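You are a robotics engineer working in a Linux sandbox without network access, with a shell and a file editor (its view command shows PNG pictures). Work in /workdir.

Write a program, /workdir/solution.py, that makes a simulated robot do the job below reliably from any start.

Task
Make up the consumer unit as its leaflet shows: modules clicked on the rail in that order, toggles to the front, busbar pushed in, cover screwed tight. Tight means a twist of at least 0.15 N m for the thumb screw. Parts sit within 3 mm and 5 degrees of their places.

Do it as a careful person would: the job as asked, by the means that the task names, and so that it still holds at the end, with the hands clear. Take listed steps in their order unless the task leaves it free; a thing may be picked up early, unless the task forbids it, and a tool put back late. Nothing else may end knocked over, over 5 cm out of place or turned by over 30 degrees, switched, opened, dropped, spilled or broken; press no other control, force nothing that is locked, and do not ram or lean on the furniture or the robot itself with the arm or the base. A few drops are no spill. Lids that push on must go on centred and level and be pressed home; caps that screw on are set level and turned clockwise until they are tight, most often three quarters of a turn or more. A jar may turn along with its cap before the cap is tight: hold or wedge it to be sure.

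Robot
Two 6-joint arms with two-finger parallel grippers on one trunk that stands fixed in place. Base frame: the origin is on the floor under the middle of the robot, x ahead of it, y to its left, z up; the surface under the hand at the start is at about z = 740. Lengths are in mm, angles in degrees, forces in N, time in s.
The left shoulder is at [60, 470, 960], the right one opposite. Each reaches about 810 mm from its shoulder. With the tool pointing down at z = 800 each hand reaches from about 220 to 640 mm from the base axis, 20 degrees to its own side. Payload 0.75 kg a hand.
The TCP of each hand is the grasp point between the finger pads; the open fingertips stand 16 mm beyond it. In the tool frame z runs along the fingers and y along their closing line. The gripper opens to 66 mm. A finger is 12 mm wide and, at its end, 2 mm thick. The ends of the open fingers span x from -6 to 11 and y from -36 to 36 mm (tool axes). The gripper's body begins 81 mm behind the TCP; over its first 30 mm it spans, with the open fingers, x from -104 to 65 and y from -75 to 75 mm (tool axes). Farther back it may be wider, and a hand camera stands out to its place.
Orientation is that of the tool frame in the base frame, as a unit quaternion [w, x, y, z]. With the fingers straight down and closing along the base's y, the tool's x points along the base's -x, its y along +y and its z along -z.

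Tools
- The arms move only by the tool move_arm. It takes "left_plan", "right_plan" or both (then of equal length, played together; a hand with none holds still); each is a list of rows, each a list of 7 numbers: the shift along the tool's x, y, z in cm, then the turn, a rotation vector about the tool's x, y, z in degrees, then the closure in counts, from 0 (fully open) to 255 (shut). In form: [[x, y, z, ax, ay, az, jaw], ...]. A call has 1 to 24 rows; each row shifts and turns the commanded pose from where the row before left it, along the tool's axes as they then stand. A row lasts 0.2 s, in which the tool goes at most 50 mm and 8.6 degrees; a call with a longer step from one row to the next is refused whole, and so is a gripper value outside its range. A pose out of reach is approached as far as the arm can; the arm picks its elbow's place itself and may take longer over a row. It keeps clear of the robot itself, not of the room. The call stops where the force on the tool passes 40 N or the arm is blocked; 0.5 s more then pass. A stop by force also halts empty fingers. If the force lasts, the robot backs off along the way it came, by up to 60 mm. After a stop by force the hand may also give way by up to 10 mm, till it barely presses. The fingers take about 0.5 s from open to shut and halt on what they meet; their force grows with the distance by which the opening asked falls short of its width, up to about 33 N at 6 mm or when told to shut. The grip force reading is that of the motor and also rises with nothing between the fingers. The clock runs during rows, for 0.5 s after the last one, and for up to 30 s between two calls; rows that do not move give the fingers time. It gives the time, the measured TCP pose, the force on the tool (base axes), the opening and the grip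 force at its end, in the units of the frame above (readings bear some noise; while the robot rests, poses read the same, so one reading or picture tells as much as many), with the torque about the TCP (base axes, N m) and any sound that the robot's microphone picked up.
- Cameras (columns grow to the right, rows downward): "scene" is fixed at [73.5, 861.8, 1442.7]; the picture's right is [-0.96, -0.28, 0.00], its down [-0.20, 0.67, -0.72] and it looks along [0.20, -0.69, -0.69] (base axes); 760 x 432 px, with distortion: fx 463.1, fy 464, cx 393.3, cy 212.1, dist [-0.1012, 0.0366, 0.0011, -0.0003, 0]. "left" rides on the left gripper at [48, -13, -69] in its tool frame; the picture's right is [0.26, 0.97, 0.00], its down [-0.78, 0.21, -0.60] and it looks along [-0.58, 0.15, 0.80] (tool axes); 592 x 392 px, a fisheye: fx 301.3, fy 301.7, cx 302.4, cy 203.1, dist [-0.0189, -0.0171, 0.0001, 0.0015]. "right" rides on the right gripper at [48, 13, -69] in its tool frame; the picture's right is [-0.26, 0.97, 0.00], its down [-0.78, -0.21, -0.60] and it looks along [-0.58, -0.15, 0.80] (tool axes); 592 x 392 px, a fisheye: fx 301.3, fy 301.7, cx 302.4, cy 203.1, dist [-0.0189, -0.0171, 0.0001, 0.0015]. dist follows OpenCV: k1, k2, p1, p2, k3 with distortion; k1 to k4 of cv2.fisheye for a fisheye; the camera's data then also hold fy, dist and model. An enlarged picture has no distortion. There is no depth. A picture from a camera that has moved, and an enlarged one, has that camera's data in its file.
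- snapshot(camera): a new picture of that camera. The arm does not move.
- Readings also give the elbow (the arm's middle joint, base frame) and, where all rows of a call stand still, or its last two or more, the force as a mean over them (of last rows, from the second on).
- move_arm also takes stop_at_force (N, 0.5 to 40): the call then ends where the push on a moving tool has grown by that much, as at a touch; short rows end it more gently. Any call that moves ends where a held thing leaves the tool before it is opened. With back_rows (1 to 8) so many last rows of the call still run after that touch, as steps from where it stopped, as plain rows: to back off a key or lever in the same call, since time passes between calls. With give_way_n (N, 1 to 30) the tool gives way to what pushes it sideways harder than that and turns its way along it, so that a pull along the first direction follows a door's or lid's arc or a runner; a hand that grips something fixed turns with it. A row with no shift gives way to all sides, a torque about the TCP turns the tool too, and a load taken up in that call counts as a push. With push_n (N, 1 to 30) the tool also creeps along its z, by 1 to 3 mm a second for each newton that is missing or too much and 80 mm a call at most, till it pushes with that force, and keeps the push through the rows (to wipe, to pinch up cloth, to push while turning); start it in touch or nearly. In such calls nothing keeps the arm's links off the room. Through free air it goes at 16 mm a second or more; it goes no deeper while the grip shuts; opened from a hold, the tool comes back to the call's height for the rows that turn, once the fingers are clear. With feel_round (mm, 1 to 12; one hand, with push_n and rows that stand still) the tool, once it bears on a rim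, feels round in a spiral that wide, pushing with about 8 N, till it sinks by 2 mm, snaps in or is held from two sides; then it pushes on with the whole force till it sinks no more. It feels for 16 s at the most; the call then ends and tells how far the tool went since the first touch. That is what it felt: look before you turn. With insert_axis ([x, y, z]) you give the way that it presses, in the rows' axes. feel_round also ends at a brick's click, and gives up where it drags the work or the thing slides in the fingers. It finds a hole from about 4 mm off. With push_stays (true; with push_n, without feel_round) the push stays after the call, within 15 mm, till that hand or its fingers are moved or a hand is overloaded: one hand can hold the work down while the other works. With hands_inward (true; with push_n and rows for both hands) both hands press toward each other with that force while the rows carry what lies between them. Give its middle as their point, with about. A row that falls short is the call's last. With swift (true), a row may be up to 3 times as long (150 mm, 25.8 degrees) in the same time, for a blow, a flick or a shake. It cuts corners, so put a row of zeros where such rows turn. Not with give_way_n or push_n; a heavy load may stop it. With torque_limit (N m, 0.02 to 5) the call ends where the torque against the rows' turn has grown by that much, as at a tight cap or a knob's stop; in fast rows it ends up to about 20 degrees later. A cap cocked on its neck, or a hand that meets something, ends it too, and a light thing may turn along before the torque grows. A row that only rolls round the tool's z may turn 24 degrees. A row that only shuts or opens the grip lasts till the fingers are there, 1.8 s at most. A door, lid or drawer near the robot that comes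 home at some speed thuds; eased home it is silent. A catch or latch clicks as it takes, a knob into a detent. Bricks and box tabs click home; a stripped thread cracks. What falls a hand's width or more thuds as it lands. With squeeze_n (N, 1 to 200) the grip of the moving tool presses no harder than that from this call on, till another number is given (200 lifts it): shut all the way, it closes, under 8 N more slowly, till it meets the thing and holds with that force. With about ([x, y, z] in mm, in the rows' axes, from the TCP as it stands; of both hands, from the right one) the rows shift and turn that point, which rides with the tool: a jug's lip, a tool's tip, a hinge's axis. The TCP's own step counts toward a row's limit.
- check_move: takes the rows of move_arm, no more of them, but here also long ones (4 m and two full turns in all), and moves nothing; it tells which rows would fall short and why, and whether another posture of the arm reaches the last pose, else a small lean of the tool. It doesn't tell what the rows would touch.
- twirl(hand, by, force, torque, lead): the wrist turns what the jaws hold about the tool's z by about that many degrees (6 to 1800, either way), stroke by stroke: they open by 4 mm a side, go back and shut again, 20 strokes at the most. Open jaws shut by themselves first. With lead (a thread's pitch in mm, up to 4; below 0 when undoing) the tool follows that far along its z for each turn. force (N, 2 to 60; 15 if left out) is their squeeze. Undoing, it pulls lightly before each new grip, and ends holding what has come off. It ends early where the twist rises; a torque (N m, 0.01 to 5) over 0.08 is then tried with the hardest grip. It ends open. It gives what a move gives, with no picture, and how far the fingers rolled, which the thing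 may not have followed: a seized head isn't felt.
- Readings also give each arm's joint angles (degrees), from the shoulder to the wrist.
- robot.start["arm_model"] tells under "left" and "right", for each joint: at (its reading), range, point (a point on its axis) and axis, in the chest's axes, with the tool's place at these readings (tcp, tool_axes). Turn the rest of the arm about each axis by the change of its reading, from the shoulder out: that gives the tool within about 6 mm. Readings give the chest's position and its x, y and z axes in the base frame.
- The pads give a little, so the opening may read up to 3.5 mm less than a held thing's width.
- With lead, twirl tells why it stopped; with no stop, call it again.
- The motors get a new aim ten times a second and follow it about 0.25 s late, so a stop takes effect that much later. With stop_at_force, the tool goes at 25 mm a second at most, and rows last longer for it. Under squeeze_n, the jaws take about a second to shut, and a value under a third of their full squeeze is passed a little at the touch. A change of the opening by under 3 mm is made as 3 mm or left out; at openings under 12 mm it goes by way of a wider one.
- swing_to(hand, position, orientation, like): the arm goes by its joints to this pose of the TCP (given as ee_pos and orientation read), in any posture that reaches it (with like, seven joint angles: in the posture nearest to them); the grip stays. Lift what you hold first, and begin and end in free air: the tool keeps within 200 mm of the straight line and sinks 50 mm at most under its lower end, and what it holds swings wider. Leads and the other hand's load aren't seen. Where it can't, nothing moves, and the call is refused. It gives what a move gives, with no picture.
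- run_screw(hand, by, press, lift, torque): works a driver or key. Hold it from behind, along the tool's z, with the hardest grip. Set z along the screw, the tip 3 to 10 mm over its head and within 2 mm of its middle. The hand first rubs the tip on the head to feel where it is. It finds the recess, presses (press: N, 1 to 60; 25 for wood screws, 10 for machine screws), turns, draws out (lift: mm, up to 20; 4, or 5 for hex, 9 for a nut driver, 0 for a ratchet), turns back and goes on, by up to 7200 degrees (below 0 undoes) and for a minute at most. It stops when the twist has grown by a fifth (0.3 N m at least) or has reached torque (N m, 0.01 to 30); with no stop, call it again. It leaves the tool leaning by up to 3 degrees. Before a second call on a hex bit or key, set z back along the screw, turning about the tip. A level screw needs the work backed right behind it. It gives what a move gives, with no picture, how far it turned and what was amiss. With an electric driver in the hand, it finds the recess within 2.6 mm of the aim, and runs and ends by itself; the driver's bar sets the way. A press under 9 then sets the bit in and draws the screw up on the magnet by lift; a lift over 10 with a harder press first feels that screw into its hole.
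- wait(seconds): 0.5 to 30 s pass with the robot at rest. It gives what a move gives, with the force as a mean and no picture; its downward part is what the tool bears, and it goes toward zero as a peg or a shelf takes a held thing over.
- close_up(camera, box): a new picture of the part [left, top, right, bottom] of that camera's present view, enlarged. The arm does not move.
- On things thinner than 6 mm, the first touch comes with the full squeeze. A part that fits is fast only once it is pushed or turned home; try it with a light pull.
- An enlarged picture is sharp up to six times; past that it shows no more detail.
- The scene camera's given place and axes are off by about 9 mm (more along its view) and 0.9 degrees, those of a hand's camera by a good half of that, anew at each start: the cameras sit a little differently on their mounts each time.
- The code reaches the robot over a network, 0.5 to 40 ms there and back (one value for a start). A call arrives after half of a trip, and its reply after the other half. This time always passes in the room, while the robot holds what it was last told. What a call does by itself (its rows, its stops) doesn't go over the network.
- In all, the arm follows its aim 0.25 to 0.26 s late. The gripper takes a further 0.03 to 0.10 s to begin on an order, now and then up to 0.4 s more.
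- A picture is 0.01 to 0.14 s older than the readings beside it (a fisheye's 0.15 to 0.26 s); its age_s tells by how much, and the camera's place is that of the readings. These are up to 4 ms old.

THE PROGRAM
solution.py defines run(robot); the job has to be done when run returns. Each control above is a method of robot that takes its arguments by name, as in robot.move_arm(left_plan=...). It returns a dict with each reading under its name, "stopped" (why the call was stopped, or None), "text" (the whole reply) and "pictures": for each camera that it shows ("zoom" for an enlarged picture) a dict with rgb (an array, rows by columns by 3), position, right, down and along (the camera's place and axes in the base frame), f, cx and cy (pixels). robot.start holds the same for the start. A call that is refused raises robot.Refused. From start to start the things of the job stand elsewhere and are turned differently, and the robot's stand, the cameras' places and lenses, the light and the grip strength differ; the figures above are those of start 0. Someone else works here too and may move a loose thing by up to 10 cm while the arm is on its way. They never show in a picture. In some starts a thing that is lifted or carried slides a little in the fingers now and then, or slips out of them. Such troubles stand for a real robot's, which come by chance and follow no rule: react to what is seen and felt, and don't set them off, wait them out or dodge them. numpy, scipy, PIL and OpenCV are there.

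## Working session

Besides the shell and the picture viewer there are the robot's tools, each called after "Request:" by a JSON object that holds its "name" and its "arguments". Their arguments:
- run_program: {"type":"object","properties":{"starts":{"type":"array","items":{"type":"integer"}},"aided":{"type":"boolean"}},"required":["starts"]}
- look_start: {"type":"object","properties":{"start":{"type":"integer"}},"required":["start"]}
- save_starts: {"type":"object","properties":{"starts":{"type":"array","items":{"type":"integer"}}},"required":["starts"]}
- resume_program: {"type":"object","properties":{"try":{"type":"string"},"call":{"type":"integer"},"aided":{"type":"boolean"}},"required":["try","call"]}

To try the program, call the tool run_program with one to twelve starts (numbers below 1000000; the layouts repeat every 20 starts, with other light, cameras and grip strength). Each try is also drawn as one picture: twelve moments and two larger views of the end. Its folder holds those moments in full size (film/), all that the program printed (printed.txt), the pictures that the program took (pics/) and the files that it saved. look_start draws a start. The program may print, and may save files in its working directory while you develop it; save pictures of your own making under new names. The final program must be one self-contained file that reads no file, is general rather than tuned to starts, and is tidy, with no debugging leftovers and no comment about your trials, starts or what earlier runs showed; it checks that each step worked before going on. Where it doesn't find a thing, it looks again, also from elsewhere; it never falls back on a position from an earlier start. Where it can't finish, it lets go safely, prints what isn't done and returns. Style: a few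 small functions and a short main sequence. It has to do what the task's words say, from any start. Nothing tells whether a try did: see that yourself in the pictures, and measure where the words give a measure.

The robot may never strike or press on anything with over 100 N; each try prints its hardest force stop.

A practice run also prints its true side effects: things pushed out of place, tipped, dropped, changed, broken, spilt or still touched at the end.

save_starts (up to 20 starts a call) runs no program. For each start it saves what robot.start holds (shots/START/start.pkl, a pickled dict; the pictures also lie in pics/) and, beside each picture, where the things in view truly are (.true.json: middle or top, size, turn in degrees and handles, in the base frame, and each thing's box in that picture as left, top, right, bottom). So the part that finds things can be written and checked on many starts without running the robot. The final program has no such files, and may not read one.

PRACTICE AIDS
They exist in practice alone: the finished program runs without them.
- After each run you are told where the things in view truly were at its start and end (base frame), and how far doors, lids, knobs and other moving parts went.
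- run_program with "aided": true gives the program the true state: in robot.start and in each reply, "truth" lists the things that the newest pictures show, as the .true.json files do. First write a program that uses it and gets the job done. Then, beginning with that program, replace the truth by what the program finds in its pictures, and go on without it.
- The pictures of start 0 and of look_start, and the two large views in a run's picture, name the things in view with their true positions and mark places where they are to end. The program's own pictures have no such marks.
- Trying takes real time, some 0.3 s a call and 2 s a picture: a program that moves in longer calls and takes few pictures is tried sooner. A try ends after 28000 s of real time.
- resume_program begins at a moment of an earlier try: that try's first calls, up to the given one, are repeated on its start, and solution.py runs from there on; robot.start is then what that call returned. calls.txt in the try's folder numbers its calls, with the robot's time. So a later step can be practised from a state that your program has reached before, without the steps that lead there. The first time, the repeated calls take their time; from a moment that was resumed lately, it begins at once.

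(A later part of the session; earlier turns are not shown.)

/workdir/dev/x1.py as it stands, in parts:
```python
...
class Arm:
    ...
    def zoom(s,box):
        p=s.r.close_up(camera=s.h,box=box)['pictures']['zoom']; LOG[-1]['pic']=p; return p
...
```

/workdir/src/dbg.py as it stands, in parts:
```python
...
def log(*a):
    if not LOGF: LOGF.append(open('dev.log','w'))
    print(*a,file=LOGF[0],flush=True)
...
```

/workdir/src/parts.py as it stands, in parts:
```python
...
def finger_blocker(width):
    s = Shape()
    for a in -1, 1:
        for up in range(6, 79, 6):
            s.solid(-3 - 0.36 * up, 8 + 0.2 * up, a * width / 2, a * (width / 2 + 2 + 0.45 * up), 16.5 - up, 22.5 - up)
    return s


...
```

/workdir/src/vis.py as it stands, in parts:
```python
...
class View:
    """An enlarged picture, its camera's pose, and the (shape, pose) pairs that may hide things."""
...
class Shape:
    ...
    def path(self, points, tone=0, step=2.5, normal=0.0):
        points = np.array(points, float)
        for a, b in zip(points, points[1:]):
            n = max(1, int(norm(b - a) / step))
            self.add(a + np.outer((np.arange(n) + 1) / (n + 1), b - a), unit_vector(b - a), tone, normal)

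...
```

Request:
{"name": "run_program", "arguments": {"starts": [0,1,3,5,6,7,9,10,11,13,14,18], "aided": true}}

```text
start 0: the program ran to its end; ended at 100 s after 58 calls; force stops 0; side effects: none; picture: runs/028_start0/film.png
truly, at the start (base frame, mm): consumer unit middle [303.0, 163.0, 779.0], turned -91.0 degrees; comb busbar middle [453.0, 191.0, 756.0], turned -91.0 degrees; unit cover middle [317.0, 448.0, 778.0], turned -91.0 degrees; red main switch middle [406.0, -28.0, 785.0], turned -91.0 degrees; black trip switch middle [270.0, -77.0, 785.0], turned -91.0 degrees; blue breaker middle [404.0, -138.0, 785.0], turned -91.0 degrees; yellow breaker middle [403.0, -233.0, 785.0], turned -91.0 degrees; blue breaker middle [269.0, -187.0, 785.0], turned -91.0 degrees; green breaker middle [405.0, -88.0, 785.0], turned -91.0 degrees; yellow breaker middle [271.0, -17.0, 785.0], turned -91.0 degrees; green breaker middle [269.0, -137.0, 785.0], turned -91.0 degrees; blank module middle [404.0, -188.0, 781.0], turned -91.0 degrees; thumb screw middle [447.0, 86.0, 765.0], turned -91.0 degrees; thumb screw middle [471.0, 34.0, 760.0], turned -124.0 degrees; consumer unit kit board middle [333.0, 163.0, 751.0], turned -91.0 degrees; consumer unit leaflet middle [649.0, 110.0, 873.0], turned -89.0 degrees
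truly, at the end (base frame, mm): consumer unit middle [303.0, 163.0, 779.0], turned -91.0 degrees; comb busbar middle [453.0, 191.0, 756.0], turned -91.0 degrees; unit cover middle [317.0, 448.0, 778.0], turned -91.0 degrees; red main switch middle [406.0, -28.0, 785.0], turned -91.0 degrees; black trip switch middle [270.0, -77.0, 785.0], turned -91.0 degrees; blue breaker middle [404.0, -138.0, 785.0], turned -91.0 degrees; yellow breaker middle [403.0, -233.0, 785.0], turned -91.0 degrees; blue breaker middle [269.0, -187.0, 785.0], turned -91.0 degrees; green breaker middle [405.0, -88.0, 785.0], turned -91.0 degrees; yellow breaker middle [271.0, -17.0, 785.0], turned -91.0 degrees; green breaker middle [269.0, -137.0, 785.0], turned -91.0 degrees; blank module middle [404.0, -188.0, 781.0], turned -91.0 degrees; thumb screw middle [447.0, 86.0, 765.0], turned -91.0 degrees; thumb screw middle [471.0, 34.0, 760.0], turned -124.0 degrees; wax tin middle [430.0, 785.0, 749.0], turned -90.0 degrees

start 1: the program ran to its end; ended at 106 s after 58 calls; force stops 0; side effects: none; picture: runs/028_start1/film.png
truly, at the start (base frame, mm): consumer unit middle [361.0, 275.0, 779.0], turned -90.0 degrees; comb busbar middle [521.0, 336.0, 756.0], turned -90.0 degrees; unit cover middle [372.0, 560.0, 778.0], turned -90.0 degrees; red main switch middle [465.0, 85.0, 785.0], turned -90.0 degrees; black trip switch middle [311.0, -134.0, 767.0], turned -114.0 degrees; blue breaker middle [465.0, -25.0, 785.0], turned -90.0 degrees; yellow breaker middle [464.0, -120.0, 785.0], turned -90.0 degrees; blue breaker middle [329.0, -75.0, 785.0], turned -90.0 degrees; green breaker middle [465.0, 25.0, 785.0], turned -90.0 degrees; yellow breaker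 middle [330.0, 95.0, 785.0], turned -90.0 degrees; green breaker middle [330.0, -25.0, 785.0], turned -90.0 degrees; blank module middle [464.0, -75.0, 781.0], turned -90.0 degrees; thumb screw middle [505.0, 199.0, 765.0], turned -90.0 degrees; thumb screw middle [505.0, 146.0, 765.0], turned -90.0 degrees; consumer unit kit board middle [391.0, 275.0, 751.0], turned -90.0 degrees; consumer unit leaflet middle [675.0, 270.0, 873.0], turned -85.0 degrees
truly, at the end (base frame, mm): consumer unit middle [361.0, 275.0, 779.0], turned -90.0 degrees; comb busbar middle [521.0, 336.0, 756.0], turned -90.0 degrees; unit cover middle [372.0, 560.0, 778.0], turned -90.0 degrees; red main switch middle [465.0, 85.0, 785.0], turned -90.0 degrees; black trip switch middle [311.0, -134.0, 767.0], turned -114.0 degrees; blue breaker middle [465.0, -25.0, 785.0], turned -90.0 degrees; yellow breaker middle [464.0, -120.0, 785.0], turned -90.0 degrees; blue breaker middle [329.0, -75.0, 785.0], turned -90.0 degrees; green breaker middle [465.0, 25.0, 785.0], turned -90.0 degrees; yellow breaker middle [330.0, 95.0, 785.0], turned -90.0 degrees; green breaker middle [330.0, -25.0, 785.0], turned -90.0 degrees; blank module middle [464.0, -75.0, 781.0], turned -90.0 degrees; thumb screw middle [505.0, 199.0, 765.0], turned -90.0 degrees; thumb screw middle [505.0, 146.0, 765.0], turned -90.0 degrees; consumer unit kit board middle [391.0, 275.0, 751.0], turned -90.0 degrees
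truly, parts that move: brown mailer right inner wall turns from 90 (shut) to 0 (open) degrees: 0 at the start, 0 to 0 on the way, 0 at the end

start 3: the program ran to its end; ended at 102 s after 58 calls; force stops 0; side effects: none; picture: runs/028_start3/film.png
truly, at the start (base frame, mm): consumer unit middle [333.0, 316.0, 779.0], turned -90.0 degrees; comb busbar middle [463.0, 350.0, 756.0], turned -90.0 degrees; unit cover middle [322.0, 604.0, 778.0], turned -90.0 degrees; red main switch middle [420.0, 129.0, 785.0], turned -90.0 degrees; black trip switch middle [285.0, 79.0, 785.0], turned -90.0 degrees; blue breaker middle [420.0, 19.0, 785.0], turned -90.0 degrees; yellow breaker middle [421.0, -76.0, 785.0], turned -90.0 degrees; blue breaker middle [285.0, -31.0, 785.0], turned -90.0 degrees; green breaker middle [420.0, 69.0, 785.0], turned -90.0 degrees; yellow breaker middle [285.0, 139.0, 785.0], turned -90.0 degrees; green breaker middle [285.0, 19.0, 785.0], turned -90.0 degrees; blank module middle [420.0, -31.0, 781.0], turned -90.0 degrees; thumb screw middle [459.0, 245.0, 765.0], turned -90.0 degrees; thumb screw middle [459.0, 192.0, 765.0], turned -90.0 degrees; consumer unit kit board middle [344.0, 319.0, 751.0], turned -90.0 degrees; consumer unit leaflet middle [622.0, 383.0, 873.0], turned -89.0 degrees
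truly, at the end (base frame, mm): consumer unit middle [333.0, 316.0, 779.0], turned -90.0 degrees; comb busbar middle [463.0, 350.0, 756.0], turned -90.0 degrees; unit cover middle [322.0, 604.0, 778.0], turned -90.0 degrees; red main switch middle [420.0, 129.0, 785.0], turned -90.0 degrees; black trip switch middle [285.0, 79.0, 785.0], turned -90.0 degrees; blue breaker middle [420.0, 19.0, 785.0], turned -90.0 degrees; yellow breaker middle [421.0, -76.0, 785.0], turned -90.0 degrees; blue breaker middle [285.0, -31.0, 785.0], turned -90.0 degrees; green breaker middle [420.0, 69.0, 785.0], turned -90.0 degrees; yellow breaker middle [285.0, 139.0, 785.0], turned -90.0 degrees; green breaker middle [285.0, 19.0, 785.0], turned -90.0 degrees; blank module middle [420.0, -31.0, 781.0], turned -90.0 degrees; thumb screw middle [459.0, 245.0, 765.0], turned -90.0 degrees; thumb screw middle [459.0, 192.0, 765.0], turned -90.0 degrees; consumer unit kit board middle [344.0, 319.0, 751.0], turned -90.0 degrees; consumer unit leaflet middle [622.0, 383.0, 873.0], turned -89.0 degrees

start 5: the program ran to its end; ended at 104 s after 57 calls; force stops 0; side effects: none; picture: runs/028_start5/film.png
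truly, at the start (base frame, mm): consumer unit middle [347.0, 166.0, 779.0], turned -89.0 degrees; comb busbar middle [497.0, 198.0, 756.0], turned -89.0 degrees; unit cover middle [353.0, 451.0, 778.0], turned -89.0 degrees; red main switch middle [455.0, -23.0, 785.0], turned -89.0 degrees; black trip switch middle [320.0, -75.0, 785.0], turned -89.0 degrees; blue breaker middle [456.0, -133.0, 785.0], turned -89.0 degrees; yellow breaker middle [457.0, -228.0, 785.0], turned -89.0 degrees; blue breaker middle [322.0, -185.0, 785.0], turned -89.0 degrees; green breaker middle [455.0, -83.0, 785.0], turned -89.0 degrees; yellow breaker middle [319.0, -15.0, 785.0], turned -89.0 degrees; green breaker middle [321.0, -135.0, 785.0], turned -89.0 degrees; blank module middle [457.0, -183.0, 781.0], turned -89.0 degrees; thumb screw middle [493.0, 93.0, 765.0], turned -89.0 degrees; thumb screw middle [494.0, 40.0, 765.0], turned -89.0 degrees; consumer unit kit board middle [377.0, 166.0, 751.0], turned -89.0 degrees; consumer unit leaflet middle [696.0, 204.0, 873.0], turned -79.0 degrees
truly, at the end (base frame, mm): consumer unit middle [347.0, 166.0, 779.0], turned -89.0 degrees; comb busbar middle [497.0, 198.0, 756.0], turned -89.0 degrees; unit cover middle [353.0, 451.0, 778.0], turned -89.0 degrees; red main switch middle [455.0, -23.0, 785.0], turned -89.0 degrees; black trip switch middle [320.0, -75.0, 785.0], turned -89.0 degrees; blue breaker middle [456.0, -133.0, 785.0], turned -89.0 degrees; yellow breaker middle [457.0, -228.0, 785.0], turned -89.0 degrees; blue breaker middle [322.0, -185.0, 785.0], turned -89.0 degrees; green breaker middle [455.0, -83.0, 785.0], turned -89.0 degrees; yellow breaker middle [319.0, -15.0, 785.0], turned -89.0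 degrees; green breaker middle [321.0, -135.0, 785.0], turned -89.0 degrees; blank module middle [457.0, -183.0, 781.0], turned -89.0 degrees; thumb screw middle [493.0, 93.0, 765.0], turned -89.0 degrees; thumb screw middle [494.0, 40.0, 765.0], turned -89.0 degrees; wax tin middle [480.0, 785.0, 749.0], turned -90.0 degrees

start 6: the program ran to its end; ended at 99 s after 57 calls; force stops 0; side effects: none; picture: runs/028_start6/film.png
truly, at the start (base frame, mm): consumer unit middle [298.0, 120.0, 779.0], turned -90.0 degrees; comb busbar middle [448.0, 150.0, 756.0], turned -90.0 degrees; unit cover middle [308.0, 405.0, 778.0], turned -90.0 degrees; red main switch middle [317.0, -286.0, 767.0], turned -65.0 degrees; black trip switch middle [268.0, -120.0, 785.0], turned -90.0 degrees; blue breaker middle [403.0, -180.0, 785.0], turned -90.0 degrees; yellow breaker middle [403.0, -275.0, 785.0], turned -90.0 degrees; blue breaker middle [268.0, -230.0, 785.0], turned -90.0 degrees; green breaker middle [403.0, -130.0, 785.0], turned -90.0 degrees; yellow breaker middle [268.0, -60.0, 785.0], turned -90.0 degrees; green breaker middle [268.0, -180.0, 785.0], turned -90.0 degrees; blank module middle [403.0, -230.0, 781.0], turned -90.0 degrees; thumb screw middle [443.0, 45.0, 765.0], turned -90.0 degrees; thumb screw middle [443.0, -8.0, 765.0], turned -90.0 degrees; consumer unit kit board middle [328.0, 120.0, 751.0], turned -90.0 degrees; consumer unit leaflet middle [640.0, 36.0, 873.0], turned -84.0 degrees
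truly, at the end (base frame, mm): consumer unit middle [298.0, 120.0, 779.0], turned -90.0 degrees; comb busbar middle [448.0, 150.0, 756.0], turned -90.0 degrees; unit cover middle [308.0, 405.0, 778.0], turned -90.0 degrees; red main switch middle [317.0, -286.0, 767.0], turned -65.0 degrees; black trip switch middle [268.0, -120.0, 785.0], turned -90.0 degrees; blue breaker middle [403.0, -180.0, 785.0], turned -90.0 degrees; yellow breaker middle [403.0, -275.0, 785.0], turned -90.0 degrees; blue breaker middle [268.0, -230.0, 785.0], turned -90.0 degrees; green breaker middle [403.0, -130.0, 785.0], turned -90.0 degrees; yellow breaker middle [268.0, -60.0, 785.0], turned -90.0 degrees; green breaker middle [268.0, -180.0, 785.0], turned -90.0 degrees; blank module middle [403.0, -230.0, 781.0], turned -90.0 degrees; thumb screw middle [443.0, 45.0, 765.0], turned -90.0 degrees; thumb screw middle [443.0, -8.0, 765.0], turned -90.0 degrees; wax tin middle [430.0, 735.0, 749.0], turned -90.0 degrees; consumer unit leaflet middle [640.0, 36.0, 873.0], turned -84.0 degrees
truly, parts that move: brown mailer right inner wall turns from 90 (shut) to 0 (open) degrees: 0 at the start, 0 to 0 on the way, 0 at the end

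start 7: the program ran to its end; ended at 109 s after 58 calls; force stops 0; side effects: none; picture: runs/028_start7/film.png
truly, at the start (base frame, mm): consumer unit middle [349.0, 153.0, 779.0], turned -88.0 degrees; comb busbar middle [498.0, 187.0, 756.0], turned -88.0 degrees; unit cover middle [351.0, 438.0, 778.0], turned -88.0 degrees; red main switch middle [459.0, -34.0, 785.0], turned -88.0 degrees; black trip switch middle [384.0, -261.0, 767.0], turned -78.0 degrees; blue breaker middle [463.0, -144.0, 785.0], turned -88.0 degrees; yellow breaker middle [465.0, -239.0, 785.0], turned -88.0 degrees; blue breaker middle [329.0, -198.0, 785.0], turned -88.0 degrees; green breaker middle [461.0, -94.0, 785.0], turned -88.0 degrees; yellow breaker middle [324.0, -28.0, 785.0], turned -88.0 degrees; green breaker middle [328.0, -148.0, 785.0], turned -88.0 degrees; blank module middle [464.0, -194.0, 781.0], turned -88.0 degrees; thumb screw middle [496.0, 82.0, 765.0], turned -88.0 degrees; thumb screw middle [498.0, 29.0, 765.0], turned -88.0 degrees; consumer unit kit board middle [379.0, 154.0, 751.0], turned -88.0 degrees; consumer unit leaflet middle [689.0, 56.0, 873.0], turned -94.0 degrees
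truly, at the end (base frame, mm): consumer unit middle [349.0, 153.0, 779.0], turned -88.0 degrees; comb busbar middle [498.0, 187.0, 756.0], turned -88.0 degrees; unit cover middle [351.0, 438.0, 778.0], turned -88.0 degrees; red main switch middle [459.0, -34.0, 785.0], turned -88.0 degrees; black trip switch middle [384.0, -261.0, 767.0], turned -78.0 degrees; blue breaker middle [463.0, -144.0, 785.0], turned -88.0 degrees; yellow breaker middle [465.0, -239.0, 785.0], turned -88.0 degrees; blue breaker middle [329.0, -198.0, 785.0], turned -88.0 degrees; green breaker middle [461.0, -94.0, 785.0], turned -88.0 degrees; yellow breaker middle [324.0, -28.0, 785.0], turned -88.0 degrees; green breaker middle [328.0, -148.0, 785.0], turned -88.0 degrees; blank module middle [464.0, -194.0, 781.0], turned -88.0 degrees; thumb screw middle [496.0, 82.0, 765.0], turned -88.0 degrees; thumb screw middle [498.0, 29.0, 765.0], turned -88.0 degrees; wax tin middle [480.0, 735.0, 749.0], turned -90.0 degrees; brown mailer right inner wall middle [353.0, 809.0, 741.0], turned to 0.0 degrees (shut 90.0, open 0.0)
truly, parts that move: brown mailer right inner wall turns from 90 (shut) to 0 (open) degrees: 0 at the start, 0 to 0 on the way, 0 at the end

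start 9: the program ran to its end; ended at 97 s after 56 calls; force stops 0; side effects: none; picture: runs/028_start9/film.png
truly, at the start (base frame, mm): consumer unit middle [398.0, 268.0, 779.0], turned -92.0 degrees; comb busbar middle [529.0, 301.0, 756.0], turned -83.0 degrees; unit cover middle [419.0, 553.0, 778.0], turned -92.0 degrees; red main switch middle [569.0, -60.0, 766.0], turned -2.0 degrees; black trip switch middle [513.0, 73.0, 785.0], turned -92.0 degrees; blue breaker middle [491.0, -36.0, 785.0], turned -92.0 degrees; yellow breaker middle [487.0, -131.0, 785.0], turned -92.0 degrees; blue breaker middle [354.0, -80.0, 785.0], turned -92.0 degrees; green breaker middle [493.0, 14.0, 785.0], turned -92.0 degrees; yellow breaker middle [361.0, 89.0, 785.0], turned -92.0 degrees; green breaker middle [356.0, -30.0, 785.0], turned -92.0 degrees; blank module middle [489.0, -86.0, 781.0], turned -92.0 degrees; thumb screw middle [540.0, 188.0, 765.0], turned -92.0 degrees; thumb screw middle [538.0, 135.0, 765.0], turned -92.0 degrees; consumer unit kit board middle [428.0, 267.0, 751.0], turned -92.0 degrees
truly, at the end (base frame, mm): consumer unit middle [398.0, 268.0, 779.0], turned -92.0 degrees; comb busbar middle [529.0, 301.0, 756.0], turned -83.0 degrees; unit cover middle [419.0, 553.0, 778.0], turned -92.0 degrees; red main switch middle [569.0, -60.0, 766.0], turned -2.0 degrees; black trip switch middle [513.0, 73.0, 785.0], turned -92.0 degrees; blue breaker middle [491.0, -36.0, 785.0], turned -92.0 degrees; yellow breaker middle [487.0, -131.0, 785.0], turned -92.0 degrees; blue breaker middle [354.0, -80.0, 785.0], turned -92.0 degrees; green breaker middle [493.0, 14.0, 785.0], turned -92.0 degrees; yellow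 breaker middle [361.0, 89.0, 785.0], turned -92.0 degrees; green breaker middle [356.0, -30.0, 785.0], turned -92.0 degrees; blank module middle [489.0, -86.0, 781.0], turned -92.0 degrees; thumb screw middle [540.0, 188.0, 765.0], turned -92.0 degrees; thumb screw middle [538.0, 135.0, 765.0], turned -92.0 degrees; consumer unit kit board middle [428.0, 267.0, 751.0], turned -92.0 degrees

start 10: the program ran to its end; ended at 100 s after 58 calls; force stops 0; side effects: none; picture: runs/028_start10/film.png
truly, at the start (base frame, mm): consumer unit middle [334.0, 139.0, 779.0], turned -90.0 degrees; comb busbar middle [484.0, 194.0, 756.0], turned -68.0 degrees; unit cover middle [346.0, 424.0, 778.0], turned -90.0 degrees; red main switch middle [438.0, -52.0, 785.0], turned -90.0 degrees; black trip switch middle [286.0, -273.0, 767.0], turned -102.0 degrees; blue breaker middle [438.0, -162.0, 785.0], turned -90.0 degrees; yellow breaker middle [437.0, -257.0, 785.0], turned -90.0 degrees; blue breaker middle [303.0, -211.0, 785.0], turned -90.0 degrees; green breaker middle [438.0, -112.0, 785.0], turned -90.0 degrees; yellow breaker middle [303.0, -41.0, 785.0], turned -90.0 degrees; green breaker middle [303.0, -161.0, 785.0], turned -90.0 degrees; blank module middle [438.0, -212.0, 781.0], turned -90.0 degrees; thumb screw middle [479.0, 63.0, 765.0], turned -90.0 degrees; thumb screw middle [479.0, 10.0, 765.0], turned -90.0 degrees; consumer unit kit board middle [364.0, 139.0, 751.0], turned -90.0 degrees; consumer unit leaflet middle [655.0, 140.0, 873.0], turned -92.0 degrees
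truly, at the end (base frame, mm): consumer unit middle [334.0, 139.0, 779.0], turned -90.0 degrees; comb busbar middle [484.0, 194.0, 756.0], turned -68.0 degrees; unit cover middle [346.0, 424.0, 778.0], turned -90.0 degrees; red main switch middle [438.0, -52.0, 785.0], turned -90.0 degrees; black trip switch middle [286.0, -273.0, 767.0], turned -102.0 degrees; blue breaker middle [438.0, -162.0, 785.0], turned -90.0 degrees; yellow breaker middle [437.0, -257.0, 785.0], turned -90.0 degrees; blue breaker middle [303.0, -211.0, 785.0], turned -90.0 degrees; green breaker middle [438.0, -112.0, 785.0], turned -90.0 degrees; yellow breaker middle [303.0, -41.0, 785.0], turned -90.0 degrees; green breaker middle [303.0, -161.0, 785.0], turned -90.0 degrees; blank module middle [438.0, -212.0, 781.0], turned -90.0 degrees; thumb screw middle [479.0, 63.0, 765.0], turned -90.0 degrees; thumb screw middle [479.0, 10.0, 765.0], turned -90.0 degrees; wax tin middle [480.0, 785.0, 749.0], turned -90.0 degrees

start 11: the program ran to its end; ended at 107 s after 58 calls; force stops 0; side effects: none; picture: runs/028_start11/film.png
truly, at the start (base frame, mm): consumer unit middle [304.0, 169.0, 779.0], turned -90.0 degrees; comb busbar middle [441.0, 221.0, 756.0], turned 88.0 degrees; unit cover middle [347.0, 469.0, 778.0], turned -90.0 degrees; red main switch middle [408.0, -21.0, 785.0], turned -90.0 degrees; black trip switch middle [272.0, -70.0, 785.0], turned -90.0 degrees; blue breaker middle [407.0, -131.0, 785.0], turned -90.0 degrees; yellow breaker middle [407.0, -226.0, 785.0], turned -90.0 degrees; blue breaker middle [272.0, -180.0, 785.0], turned -90.0 degrees; green breaker middle [407.0, -81.0, 785.0], turned -90.0 degrees; yellow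 breaker middle [273.0, -10.0, 785.0], turned -90.0 degrees; green breaker middle [272.0, -130.0, 785.0], turned -90.0 degrees; blank module middle [407.0, -181.0, 781.0], turned -90.0 degrees; thumb screw middle [448.0, 94.0, 765.0], turned -90.0 degrees; thumb screw middle [448.0, 41.0, 765.0], turned -90.0 degrees; consumer unit kit board middle [334.0, 169.0, 751.0], turned -90.0 degrees; consumer unit leaflet middle [623.0, 286.0, 873.0], turned -91.0 degrees
truly, at the end (base frame, mm): consumer unit middle [304.0, 169.0, 779.0], turned -90.0 degrees; comb busbar middle [441.0, 221.0, 756.0], turned 88.0 degrees; unit cover middle [347.0, 469.0, 778.0], turned -90.0 degrees; red main switch middle [408.0, -21.0, 785.0], turned -90.0 degrees; black trip switch middle [272.0, -70.0, 785.0], turned -90.0 degrees; blue breaker middle [407.0, -131.0, 785.0], turned -90.0 degrees; yellow breaker middle [407.0, -226.0, 785.0], turned -90.0 degrees; blue breaker middle [272.0, -180.0, 785.0], turned -90.0 degrees; green breaker middle [407.0, -81.0, 785.0], turned -90.0 degrees; yellow breaker middle [273.0, -10.0, 785.0], turned -90.0 degrees; green breaker middle [272.0, -130.0, 785.0], turned -90.0 degrees; blank module middle [407.0, -181.0, 781.0], turned -90.0 degrees; thumb screw middle [448.0, 94.0, 765.0], turned -90.0 degrees; thumb screw middle [448.0, 41.0, 765.0], turned -90.0 degrees

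start 13: the program ran to its end; ended at 103 s after 58 calls; force stops 0; side effects: none; picture: runs/028_start13/film.png
truly, at the start (base frame, mm): consumer unit middle [303.0, 269.0, 779.0], turned -92.0 degrees; comb busbar middle [454.0, 294.0, 756.0], turned -92.0 degrees; unit cover middle [353.0, 550.0, 778.0], turned 76.0 degrees; red main switch middle [297.0, -160.0, 765.0], turned -92.0 degrees; black trip switch middle [266.0, 30.0, 785.0], turned -92.0 degrees; blue breaker middle [399.0, -35.0, 785.0], turned -92.0 degrees; yellow breaker middle [396.0, -130.0, 785.0], turned -92.0 degrees; blue breaker middle [262.0, -80.0, 785.0], turned -92.0 degrees; green breaker middle [400.0, 15.0, 785.0], turned -92.0 degrees; yellow breaker middle [267.0, 90.0, 785.0], turned -92.0 degrees; green breaker middle [264.0, -30.0, 785.0], turned -92.0 degrees; blank module middle [397.0, -85.0, 781.0], turned -92.0 degrees; thumb screw middle [446.0, 189.0, 765.0], turned -92.0 degrees; thumb screw middle [444.0, 136.0, 765.0], turned -92.0 degrees; consumer unit kit board middle [333.0, 268.0, 751.0], turned -92.0 degrees; consumer unit leaflet middle [628.0, 268.0, 873.0], turned -93.0 degrees
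truly, at the end (base frame, mm): consumer unit middle [303.0, 269.0, 779.0], turned -92.0 degrees; comb busbar middle [454.0, 294.0, 756.0], turned -92.0 degrees; unit cover middle [353.0, 550.0, 778.0], turned 76.0 degrees; red main switch middle [297.0, -160.0, 765.0], turned -92.0 degrees; black trip switch middle [266.0, 30.0, 785.0], turned -92.0 degrees; blue breaker middle [399.0, -35.0, 785.0], turned -92.0 degrees; yellow breaker middle [396.0, -130.0, 785.0], turned -92.0 degrees; blue breaker middle [262.0, -80.0, 785.0], turned -92.0 degrees; green breaker middle [400.0, 15.0, 785.0], turned -92.0 degrees; yellow breaker middle [267.0, 90.0, 785.0], turned -92.0 degrees; green breaker middle [264.0, -30.0, 785.0], turned -92.0 degrees; blank module middle [397.0, -85.0, 781.0], turned -92.0 degrees; thumb screw middle [446.0, 189.0, 765.0], turned -92.0 degrees; thumb screw middle [444.0, 136.0, 765.0], turned -92.0 degrees; consumer unit kit board middle [333.0, 268.0, 751.0], turned -92.0 degrees

start 14: the program ran to its end; ended at 99 s after 57 calls; force stops 0; side effects: none; picture: runs/028_start14/film.png
truly, at the start (base frame, mm): consumer unit middle [356.0, 165.0, 779.0], turned -89.0 degrees; comb busbar middle [505.0, 199.0, 756.0], turned -89.0 degrees; unit cover middle [360.0, 451.0, 778.0], turned -89.0 degrees; red main switch middle [465.0, -22.0, 785.0], turned -89.0 degrees; black trip switch middle [331.0, -75.0, 785.0], turned -89.0 degrees; blue breaker middle [467.0, -132.0, 785.0], turned -89.0 degrees; yellow breaker middle [469.0, -227.0, 785.0], turned -89.0 degrees; blue breaker middle [333.0, -185.0, 785.0], turned -89.0 degrees; green breaker middle [466.0, -82.0, 785.0], turned -89.0 degrees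; yellow breaker middle [330.0, -15.0, 785.0], turned -89.0 degrees; green breaker middle [332.0, -135.0, 785.0], turned -89.0 degrees; blank module middle [468.0, -182.0, 781.0], turned -89.0 degrees; thumb screw middle [502.0, 94.0, 765.0], turned -89.0 degrees; thumb screw middle [504.0, 9.0, 760.0], turned 170.0 degrees; consumer unit kit board middle [386.0, 166.0, 751.0], turned -89.0 degrees; consumer unit leaflet middle [700.0, 81.0, 873.0], turned -91.0 degrees
truly, at the end (base frame, mm): consumer unit middle [356.0, 165.0, 779.0], turned -89.0 degrees; comb busbar middle [505.0, 199.0, 756.0], turned -89.0 degrees; unit cover middle [360.0, 451.0, 778.0], turned -89.0 degrees; red main switch middle [465.0, -22.0, 785.0], turned -89.0 degrees; black trip switch middle [331.0, -75.0, 785.0], turned -89.0 degrees; blue breaker middle [467.0, -132.0, 785.0], turned -89.0 degrees; yellow breaker middle [469.0, -227.0, 785.0], turned -89.0 degrees; blue breaker middle [333.0, -185.0, 785.0], turned -89.0 degrees; green breaker middle [466.0, -82.0, 785.0], turned -89.0 degrees; yellow breaker middle [330.0, -15.0, 785.0], turned -89.0 degrees; green breaker middle [332.0, -135.0, 785.0], turned -89.0 degrees; blank module middle [468.0, -182.0, 781.0], turned -89.0 degrees; thumb screw middle [502.0, 94.0, 765.0], turned -89.0 degrees; consumer unit leaflet middle [700.0, 81.0, 873.0], turned -91.0 degrees; consumer unit kit board middle [386.0, 166.0, 751.0], turned -89.0 degrees; wax tin middle [480.0, 785.0, 749.0], turned -90.0 degrees

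start 18: the program crashed; ended at 81 s after 44 calls; force stops 0; side effects: none; picture: runs/028_start18/film.png
truly, at the start (base frame, mm): consumer unit middle [337.0, 132.0, 779.0], turned -91.0 degrees; comb busbar middle [486.0, 185.0, 756.0], turned 69.0 degrees; unit cover middle [352.0, 417.0, 778.0], turned -91.0 degrees; red main switch middle [440.0, -60.0, 785.0], turned -91.0 degrees; black trip switch middle [304.0, -108.0, 785.0], turned -91.0 degrees; blue breaker middle [438.0, -170.0, 785.0], turned -91.0 degrees; yellow breaker middle [437.0, -264.0, 785.0], turned -91.0 degrees; blue breaker middle [302.0, -218.0, 785.0], turned -91.0 degrees; green breaker middle [439.0, -120.0, 785.0], turned -91.0 degrees; yellow breaker middle [305.0, -48.0, 785.0], turned -91.0 degrees; green breaker middle [303.0, -168.0, 785.0], turned -91.0 degrees; blank module middle [437.0, -220.0, 781.0], turned -91.0 degrees; thumb screw middle [481.0, 55.0, 765.0], turned -91.0 degrees; thumb screw middle [481.0, 2.0, 765.0], turned -91.0 degrees; consumer unit kit board middle [367.0, 132.0, 751.0], turned -91.0 degrees; consumer unit leaflet middle [674.0, 169.0, 873.0], turned -85.0 degrees
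truly, at the end (base frame, mm): consumer unit middle [337.0, 132.0, 779.0], turned -91.0 degrees; comb busbar middle [486.0, 185.0, 756.0], turned 69.0 degrees; unit cover middle [352.0, 417.0, 778.0], turned -91.0 degrees; red main switch middle [440.0, -60.0, 785.0], turned -91.0 degrees; black trip switch middle [304.0, -108.0, 785.0], turned -91.0 degrees; blue breaker middle [438.0, -170.0, 785.0], turned -91.0 degrees; yellow breaker middle [437.0, -264.0, 785.0], turned -91.0 degrees; blue breaker middle [302.0, -218.0, 785.0], turned -91.0 degrees; green breaker middle [439.0, -120.0, 785.0], turned -91.0 degrees; yellow breaker middle [305.0, -48.0, 785.0], turned -91.0 degrees; green breaker middle [303.0, -168.0, 785.0], turned -91.0 degrees; blank module middle [437.0, -220.0, 781.0], turned -91.0 degrees; thumb screw middle [481.0, 55.0, 765.0], turned -91.0 degrees; thumb screw middle [481.0, 2.0, 765.0], turned -91.0 degrees; consumer unit kit board middle [367.0, 132.0, 751.0], turned -91.0 degrees; consumer unit leaflet middle [674.0, 169.0, 873.0], turned -85.0 degrees
Traceback (most recent call last):
  File "solution.py", line 34, in run
    b.use(R); log('fingers',measure_fingers(R),gap(R.read_mount,R.mount)); R.grip(13,False); calib(R,U,True); views(R,U)
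                                                                                             ~~~~~^^^^^^^^^^
  File "solution.py", line 15, in calib
    log(a.hand,'offsets',a.offset,'flange',gap(np.eye(4),a.flange),'worst %.1f'%m,'unit',pv(U))
                                                                                ^
UnboundLocalError: cannot access local variable 'm' where it is not associated with a value
```

```bash
cd /workdir; for s in 0 1 3 5 6 7 9 10 11 13 14 18; do echo == $s $(grep -E "^fingers|^first" runs/028_start$s/dev.log | cut -c1-12 | tr '\n' ' ') $(grep -oE "score [0-9.]+" runs/028_start$s/dev.log | cut -c7- | tr '\n' ' ') $(grep -oE "worst [0-9.]+" runs/028_start$s/dev.log | tr '\n' ' ') $(grep ^err runs/028_start$s/dev.log); done; tail -7 runs/028_start18/dev.log
```

```text
== 0 fingers 0.94 first 0.95 [ fingers 0.93 0.93 0.95 0.95 0.96 0.92 0.91 0.95 0.93 0.95 0.95 worst 1.1 worst 1.4 err [ 0.96 -1.85 -1.05 0. 0. 0.01]
== 1 fingers 0.93 first 0.45 [ fingers 0.94 0.89 0.93 0.94 0.90 0.92 0.88 0.90 0.92 0.92 0.88 worst 0.8 worst 2.5 err [-3.87 -0.84 -0.14 0. 0. -0.25]
== 3 fingers 0.93 first 0.94 [ fingers 0.95 0.94 0.96 0.97 0.95 0.93 0.88 0.93 0.91 0.93 0.89 worst 1.2 worst 1.7 err [-1.61 1.33 -0.49 0. 0. 0.74]
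== 5 fingers 0.91 first 0.96 [ fingers 0.86 0.96 0.95 0.96 0.97 0.95 0.93 0.94 0.95 0.95 0.94 worst 0.8 worst 1.9 err [ 0.35 0.92 -0.42 0. 0. 0.01]
== 6 fingers 0.95 first 0.95 [ fingers 0.97 0.92 0.95 0.96 0.96 0.95 0.94 0.88 0.94 0.89 0.96 worst 1.3 worst 2.8 err [-0.58 2.14 -1.91 0. 0. 0.36]
== 7 fingers 0.95 first 0.94 [ fingers 0.94 0.88 0.94 0.95 0.93 0.92 0.63 0.70 0.91 0.92 0.92 worst 1.4 worst 2.0 err [9.85 7.39 0.9 0. 0. 0.03]
== 9 fingers 0.91 first 0.41 [ fingers 0.91 0.94 0.93 0.96 0.96 0.94 0.93 0.95 0.94 0.92 0.88 worst 1.4 worst 3.7 err [-2.08 -7.61 -1.86 0. 0. -0.87]
== 10 fingers 0.90 first 0.43 [ fingers 0.92 0.93 0.95 0.96 0.97 0.94 0.94 0.93 0.94 0.93 0.95 worst 1.1 worst 2.2 err [-7.24 -3.97 0.79 0. 0. -0.44]
== 11 fingers 0.91 first 0.96 [ fingers 0.91 0.90 0.97 0.95 0.95 0.96 0.82 0.92 0.91 0.91 0.90 worst 0.9 worst 2.9 err [16.42 -1.99 0.4 0. 0. -0.33]
== 13 fingers 0.92 first 0.94 [ fingers 0.92 0.95 0.96 0.97 0.96 0.96 0.91 0.93 0.93 0.91 0.91 worst 1.2 worst 2.2 err [ 4.36 3.25 -2.11 0. 0. 0.95]
== 14 fingers 0.95 first 0.95 [ fingers 0.94 0.94 0.97 0.97 0.95 0.95 0.93 0.95 0.93 0.93 0.97 worst 0.7 worst 2.5 err [-7. 3.7 -1.83 0. 0. 0.49]
== 18 fingers 0.93 first 0.93 [ fingers 0.96 0.87 0.89 0.94 0.94 0.91 0.48 0.75 0.55 0.74 0.61 worst 1.1 err [ 5.3 3.79 -1.81 0. 0. 0.91]
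view left -20 [ 37.  22.  77.   2.  87. -18.] [-73.06  76.23 294.54] 47.3
fingers 0.9664316550527372 [-1.02  2.2   2.07 -0.14  0.22  0.25]
right 0 [ 66.  39.  59.   7.  57. 108.] score 0.48 [-13.1   -3.55  -3.79   0.96   2.99  -2.4 ]
right 1 [ 51.  19.  90.  46.  38. 107.] score 0.75 [-21.07  -0.4    2.29   1.27   3.31  -2.87]
right 2 [37. 42. 50. 51. 86. 62.] score 0.55 [-24.48   5.09   3.33   2.32   0.7   -1.77]
right 3 [ 43.  13. 102.  54.  56.   8.] score 0.74 [-15.9   -2.78  10.49   1.18   4.97  -2.51]
right 4 [ 65.  33.  64.  -4.  73. -27.] score 0.61 [ -8.94 -13.62  -3.73   0.83   2.8   -3.91]
```

```bash
cd /workdir; cat > tmp/v.py <<'E'
import sys; sys.path.insert(0,'/workdir/src')
from dbg import *
import glob
def load(s,run=None):
    f=sorted(glob.glob(f'/workdir/runs/{run or "0[2-3]?"}_start{s}/log.pkl'))[-1]
    LOG,U,tr=pickle.load(open(f,'rb'))
    V=[]
    for l in LOG:
        v=View(dict(rgb=l['rgb'],f=l['f'],cx=l['c'][0],cy=l['c'][1]),l['pose'],[(finger_blocker(l['width']),l['tool'])]); v.tag=l['tag']; v.hand=l['hand']; V.append(v)
    return V,U,tr
def sheet(ims,cols,size,out='/workdir/tmp/a.png'):
    T=[]
    for im in ims:
        k=size/max(im.shape[:2]); im=cv2.resize(im,None,fx=k,fy=k,interpolation=cv2.INTER_AREA); t=np.zeros((size,size,3),np.uint8); t[:im.shape[0],:im.shape[1]]=im[:size,:size]; T.append(t)
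    while len(T)%cols: T.append(T[0]*0)
    cv2.imwrite(out,np.vstack([np.hstack(T[i:i+cols]) for i in range(0,len(T),cols)]))
E
cat > tmp/d2.py <<'E'
from v import *
sheet([[v for v in load(s)[0] if v.tag=='first'][0].rgb[:,:,::-1] for s in (1,9,10,0,6,3)],3,420)
E
python3 tmp/d2.py; grep -h ^first runs/028_start{1,9,10}/dev.log; grep -h "^left 0" runs/028_start{1,9,10}/dev.log
```

```text
first 0.45 [-97.73  -4.39  -2.12   0.7    0.91   0.24]
first 0.41 [ -39.9  -247.44   -4.77   -1.02   -0.69   -2.95]
first 0.43 [ -85.58   -2.24   -8.15    1.95    0.51 -179.26]
left 0 [ 31. -13. 132.  18.  41.  88.] score 0.89 [ 4.77  0.74  0.25 -0.1  -1.39  0.21]
left 0 [36.  9. 97.  6. 72. 82.] score 0.94 [ 9.55  7.92 -0.42  1.99 -1.38 -3.55]
left 0 [ 57.  19.  79.   4.  80. 105.] score 0.93 [ 8.95 -8.12 -0.51 -0.72 -2.07 -0.14]
```

View /workdir/tmp/a.png

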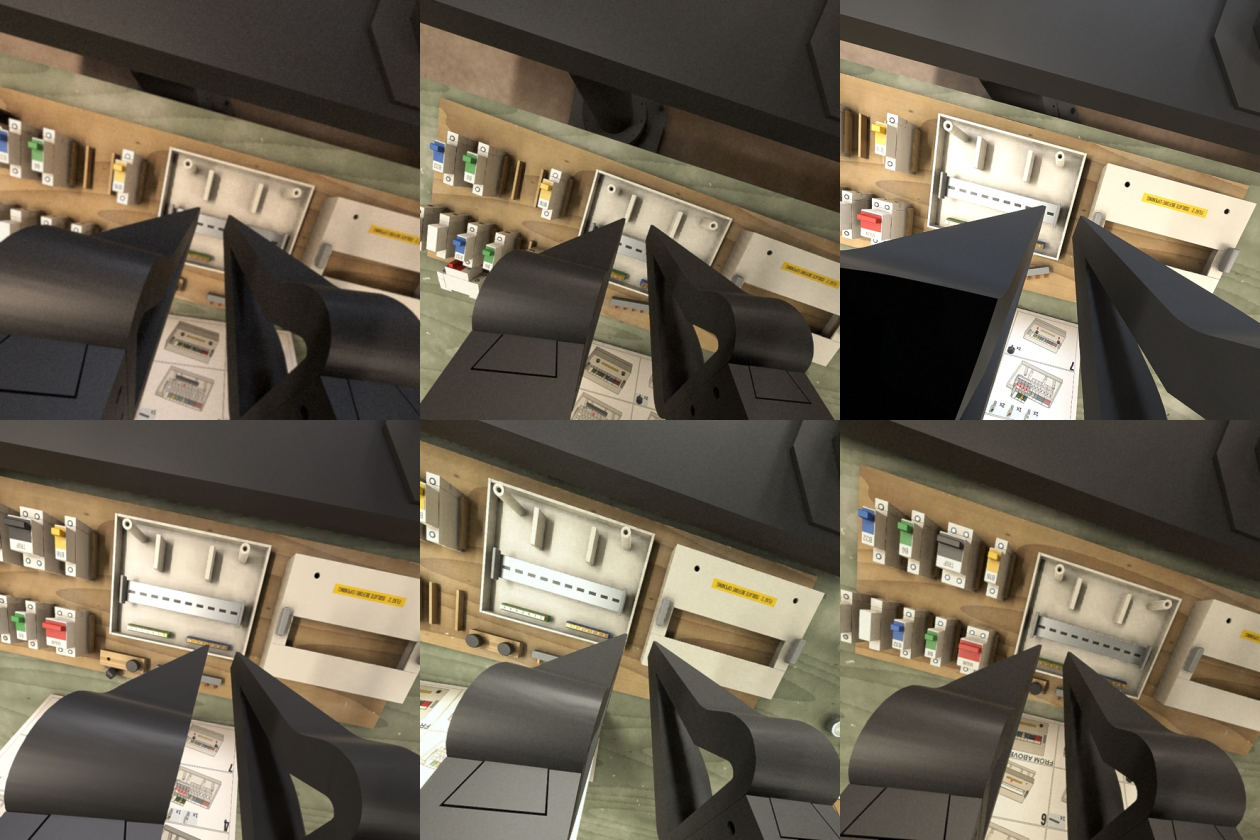

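```bash
cd /workdir; cat > tmp/d2.py <<'E'
from v import *
sheet([v.rgb[:,:,::-1] for s in (9,) for v in load(s)[0] if v.tag[0]=='s' or v.tag=='leaf']+[v.rgb[:,:,::-1] for v in load(7)[0] if v.tag=='cal'][5:6],4,380)
E
python3 tmp/d2.py
```

```text
(no output)
```

View /workdir/tmp/a.png

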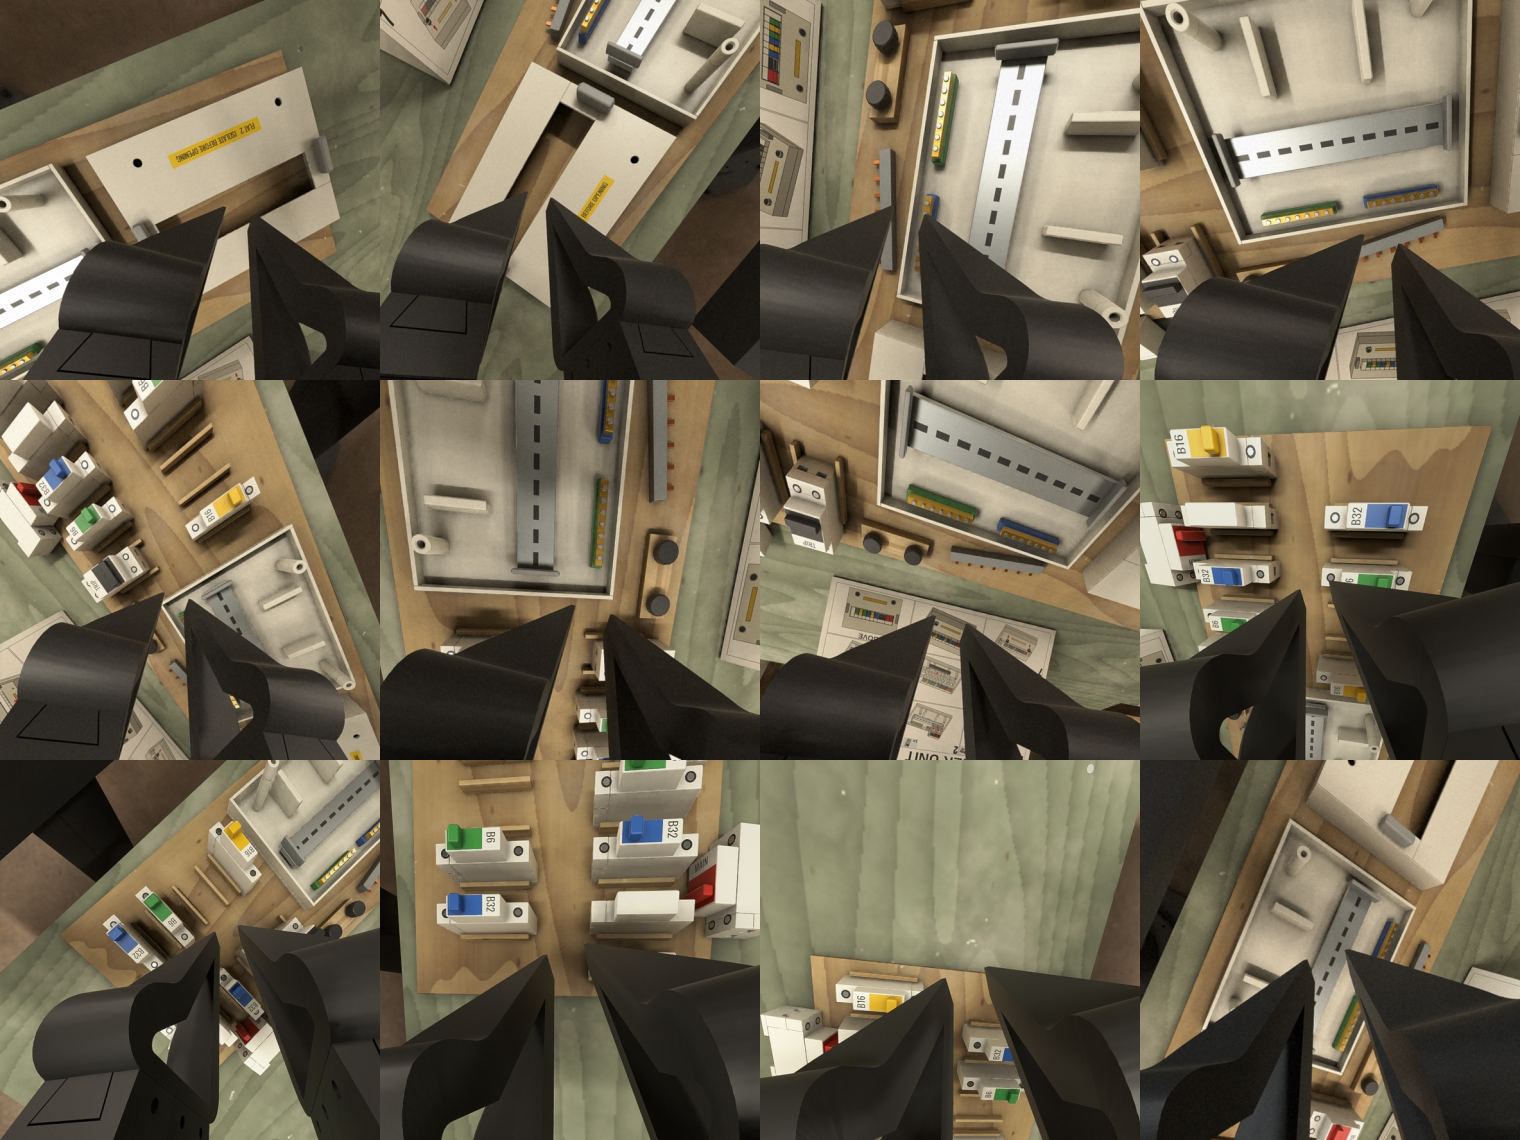

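```bash
cd /workdir; python3 - <<'E'
import sys; sys.path.insert(0,'tmp')
from v import *
for v in load(9)[0]: print(v.tag,v.rgb.shape,round(v.f),v.centre, end=' | ')
E
python3 - <<'E'
import json,glob
for f in sorted(glob.glob('/workdir/runs/028_start9/pics/*zoom.json'))[:4]: print(json.load(open(f)))
E
grep -n close_up runs/028_start9/calls.txt | head -4
```

```text
first (592, 592, 3) 285 [301.7 360.4] | cal (592, 592, 3) 360 [326.2 375.3] | cal (592, 592, 3) 383 [305.5 353. ] | cal (592, 592, 3) 354 [267.4 369.7] | cal (592, 592, 3) 441 [320.4 409.5] | cal (592, 592, 3) 404 [270.5 402.2] | s-290 (592, 592, 3) 342 [365.9 385.7] | s-290 (592, 592, 3) 281 [242.2 350.8] | s-20 (592, 592, 3) 384 [225.  392.4] | s-20 (592, 592, 3) 429 [367.1 445.2] | s130 (592, 592, 3) 301 [268.9 387.2] | s130 (592, 592, 3) 442 [322.3 432.8] | leaf (592, 592, 3) 380 [289.3 437.8] | cal (592, 592, 3) 391 [313.9 374.4] | cal (592, 592, 3) 564 [310.7 432. ] | cal (592, 592, 3) 876 [325.3 464.7] | cal (592, 592, 3) 898 [326.1 483.5] | cal (592, 592, 3) 892 [304.6 502.1] | s260 (592, 592, 3) 321 [259.2 404.3] | s260 (592, 592, 3) 251 [342.7 328.5] | s390 (592, 592, 3) 418 [272.  405.1] | s390 (592, 592, 3) 436 [301.9 445.9] | {'position': [294.4, 228.4, 1132.4], 'right': [-0.2556, 0.9667, 0.0076], 'down': [0.7807, 0.2017, 0.5915], 'along': [0.5702, 0.1572, -0.8063], 'f': 449.3, 'cx': 301.9, 'cy': 209.6, 'age_s': 0.218}
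{'position': [294.4, 228.4, 1132.4], 'right': [-0.2557, 0.9667, 0.0076], 'down': [0.7807, 0.2018, 0.5914], 'along': [0.5702, 0.1572, -0.8064], 'f': 449.3, 'cx': 301.9, 'cy': 209.6, 'age_s': 0.213}
{'position': [332.6, 240.2, 1118.5], 'right': [-0.252, 0.9676, -0.017], 'down': [0.9318, 0.2473, 0.2658], 'along': [0.2614, 0.0511, -0.9639], 'f': 284.6, 'cx': 301.7, 'cy': 360.4, 'age_s': 0.224}
{'position': [351.2, 180.0, 1037.9], 'right': [-0.8888, 0.4581, -0.0139], 'down': [0.3869, 0.7663, 0.5131], 'along': [0.2456, 0.4506, -0.8582], 'f': 359.7, 'cx': 326.2, 'cy': 375.3, 'age_s': 0.206}
3:3 4.1 s close_up
5:5 5.5 s close_up
7:7 7.3 s close_up
9:9 12.9 s close_up
```

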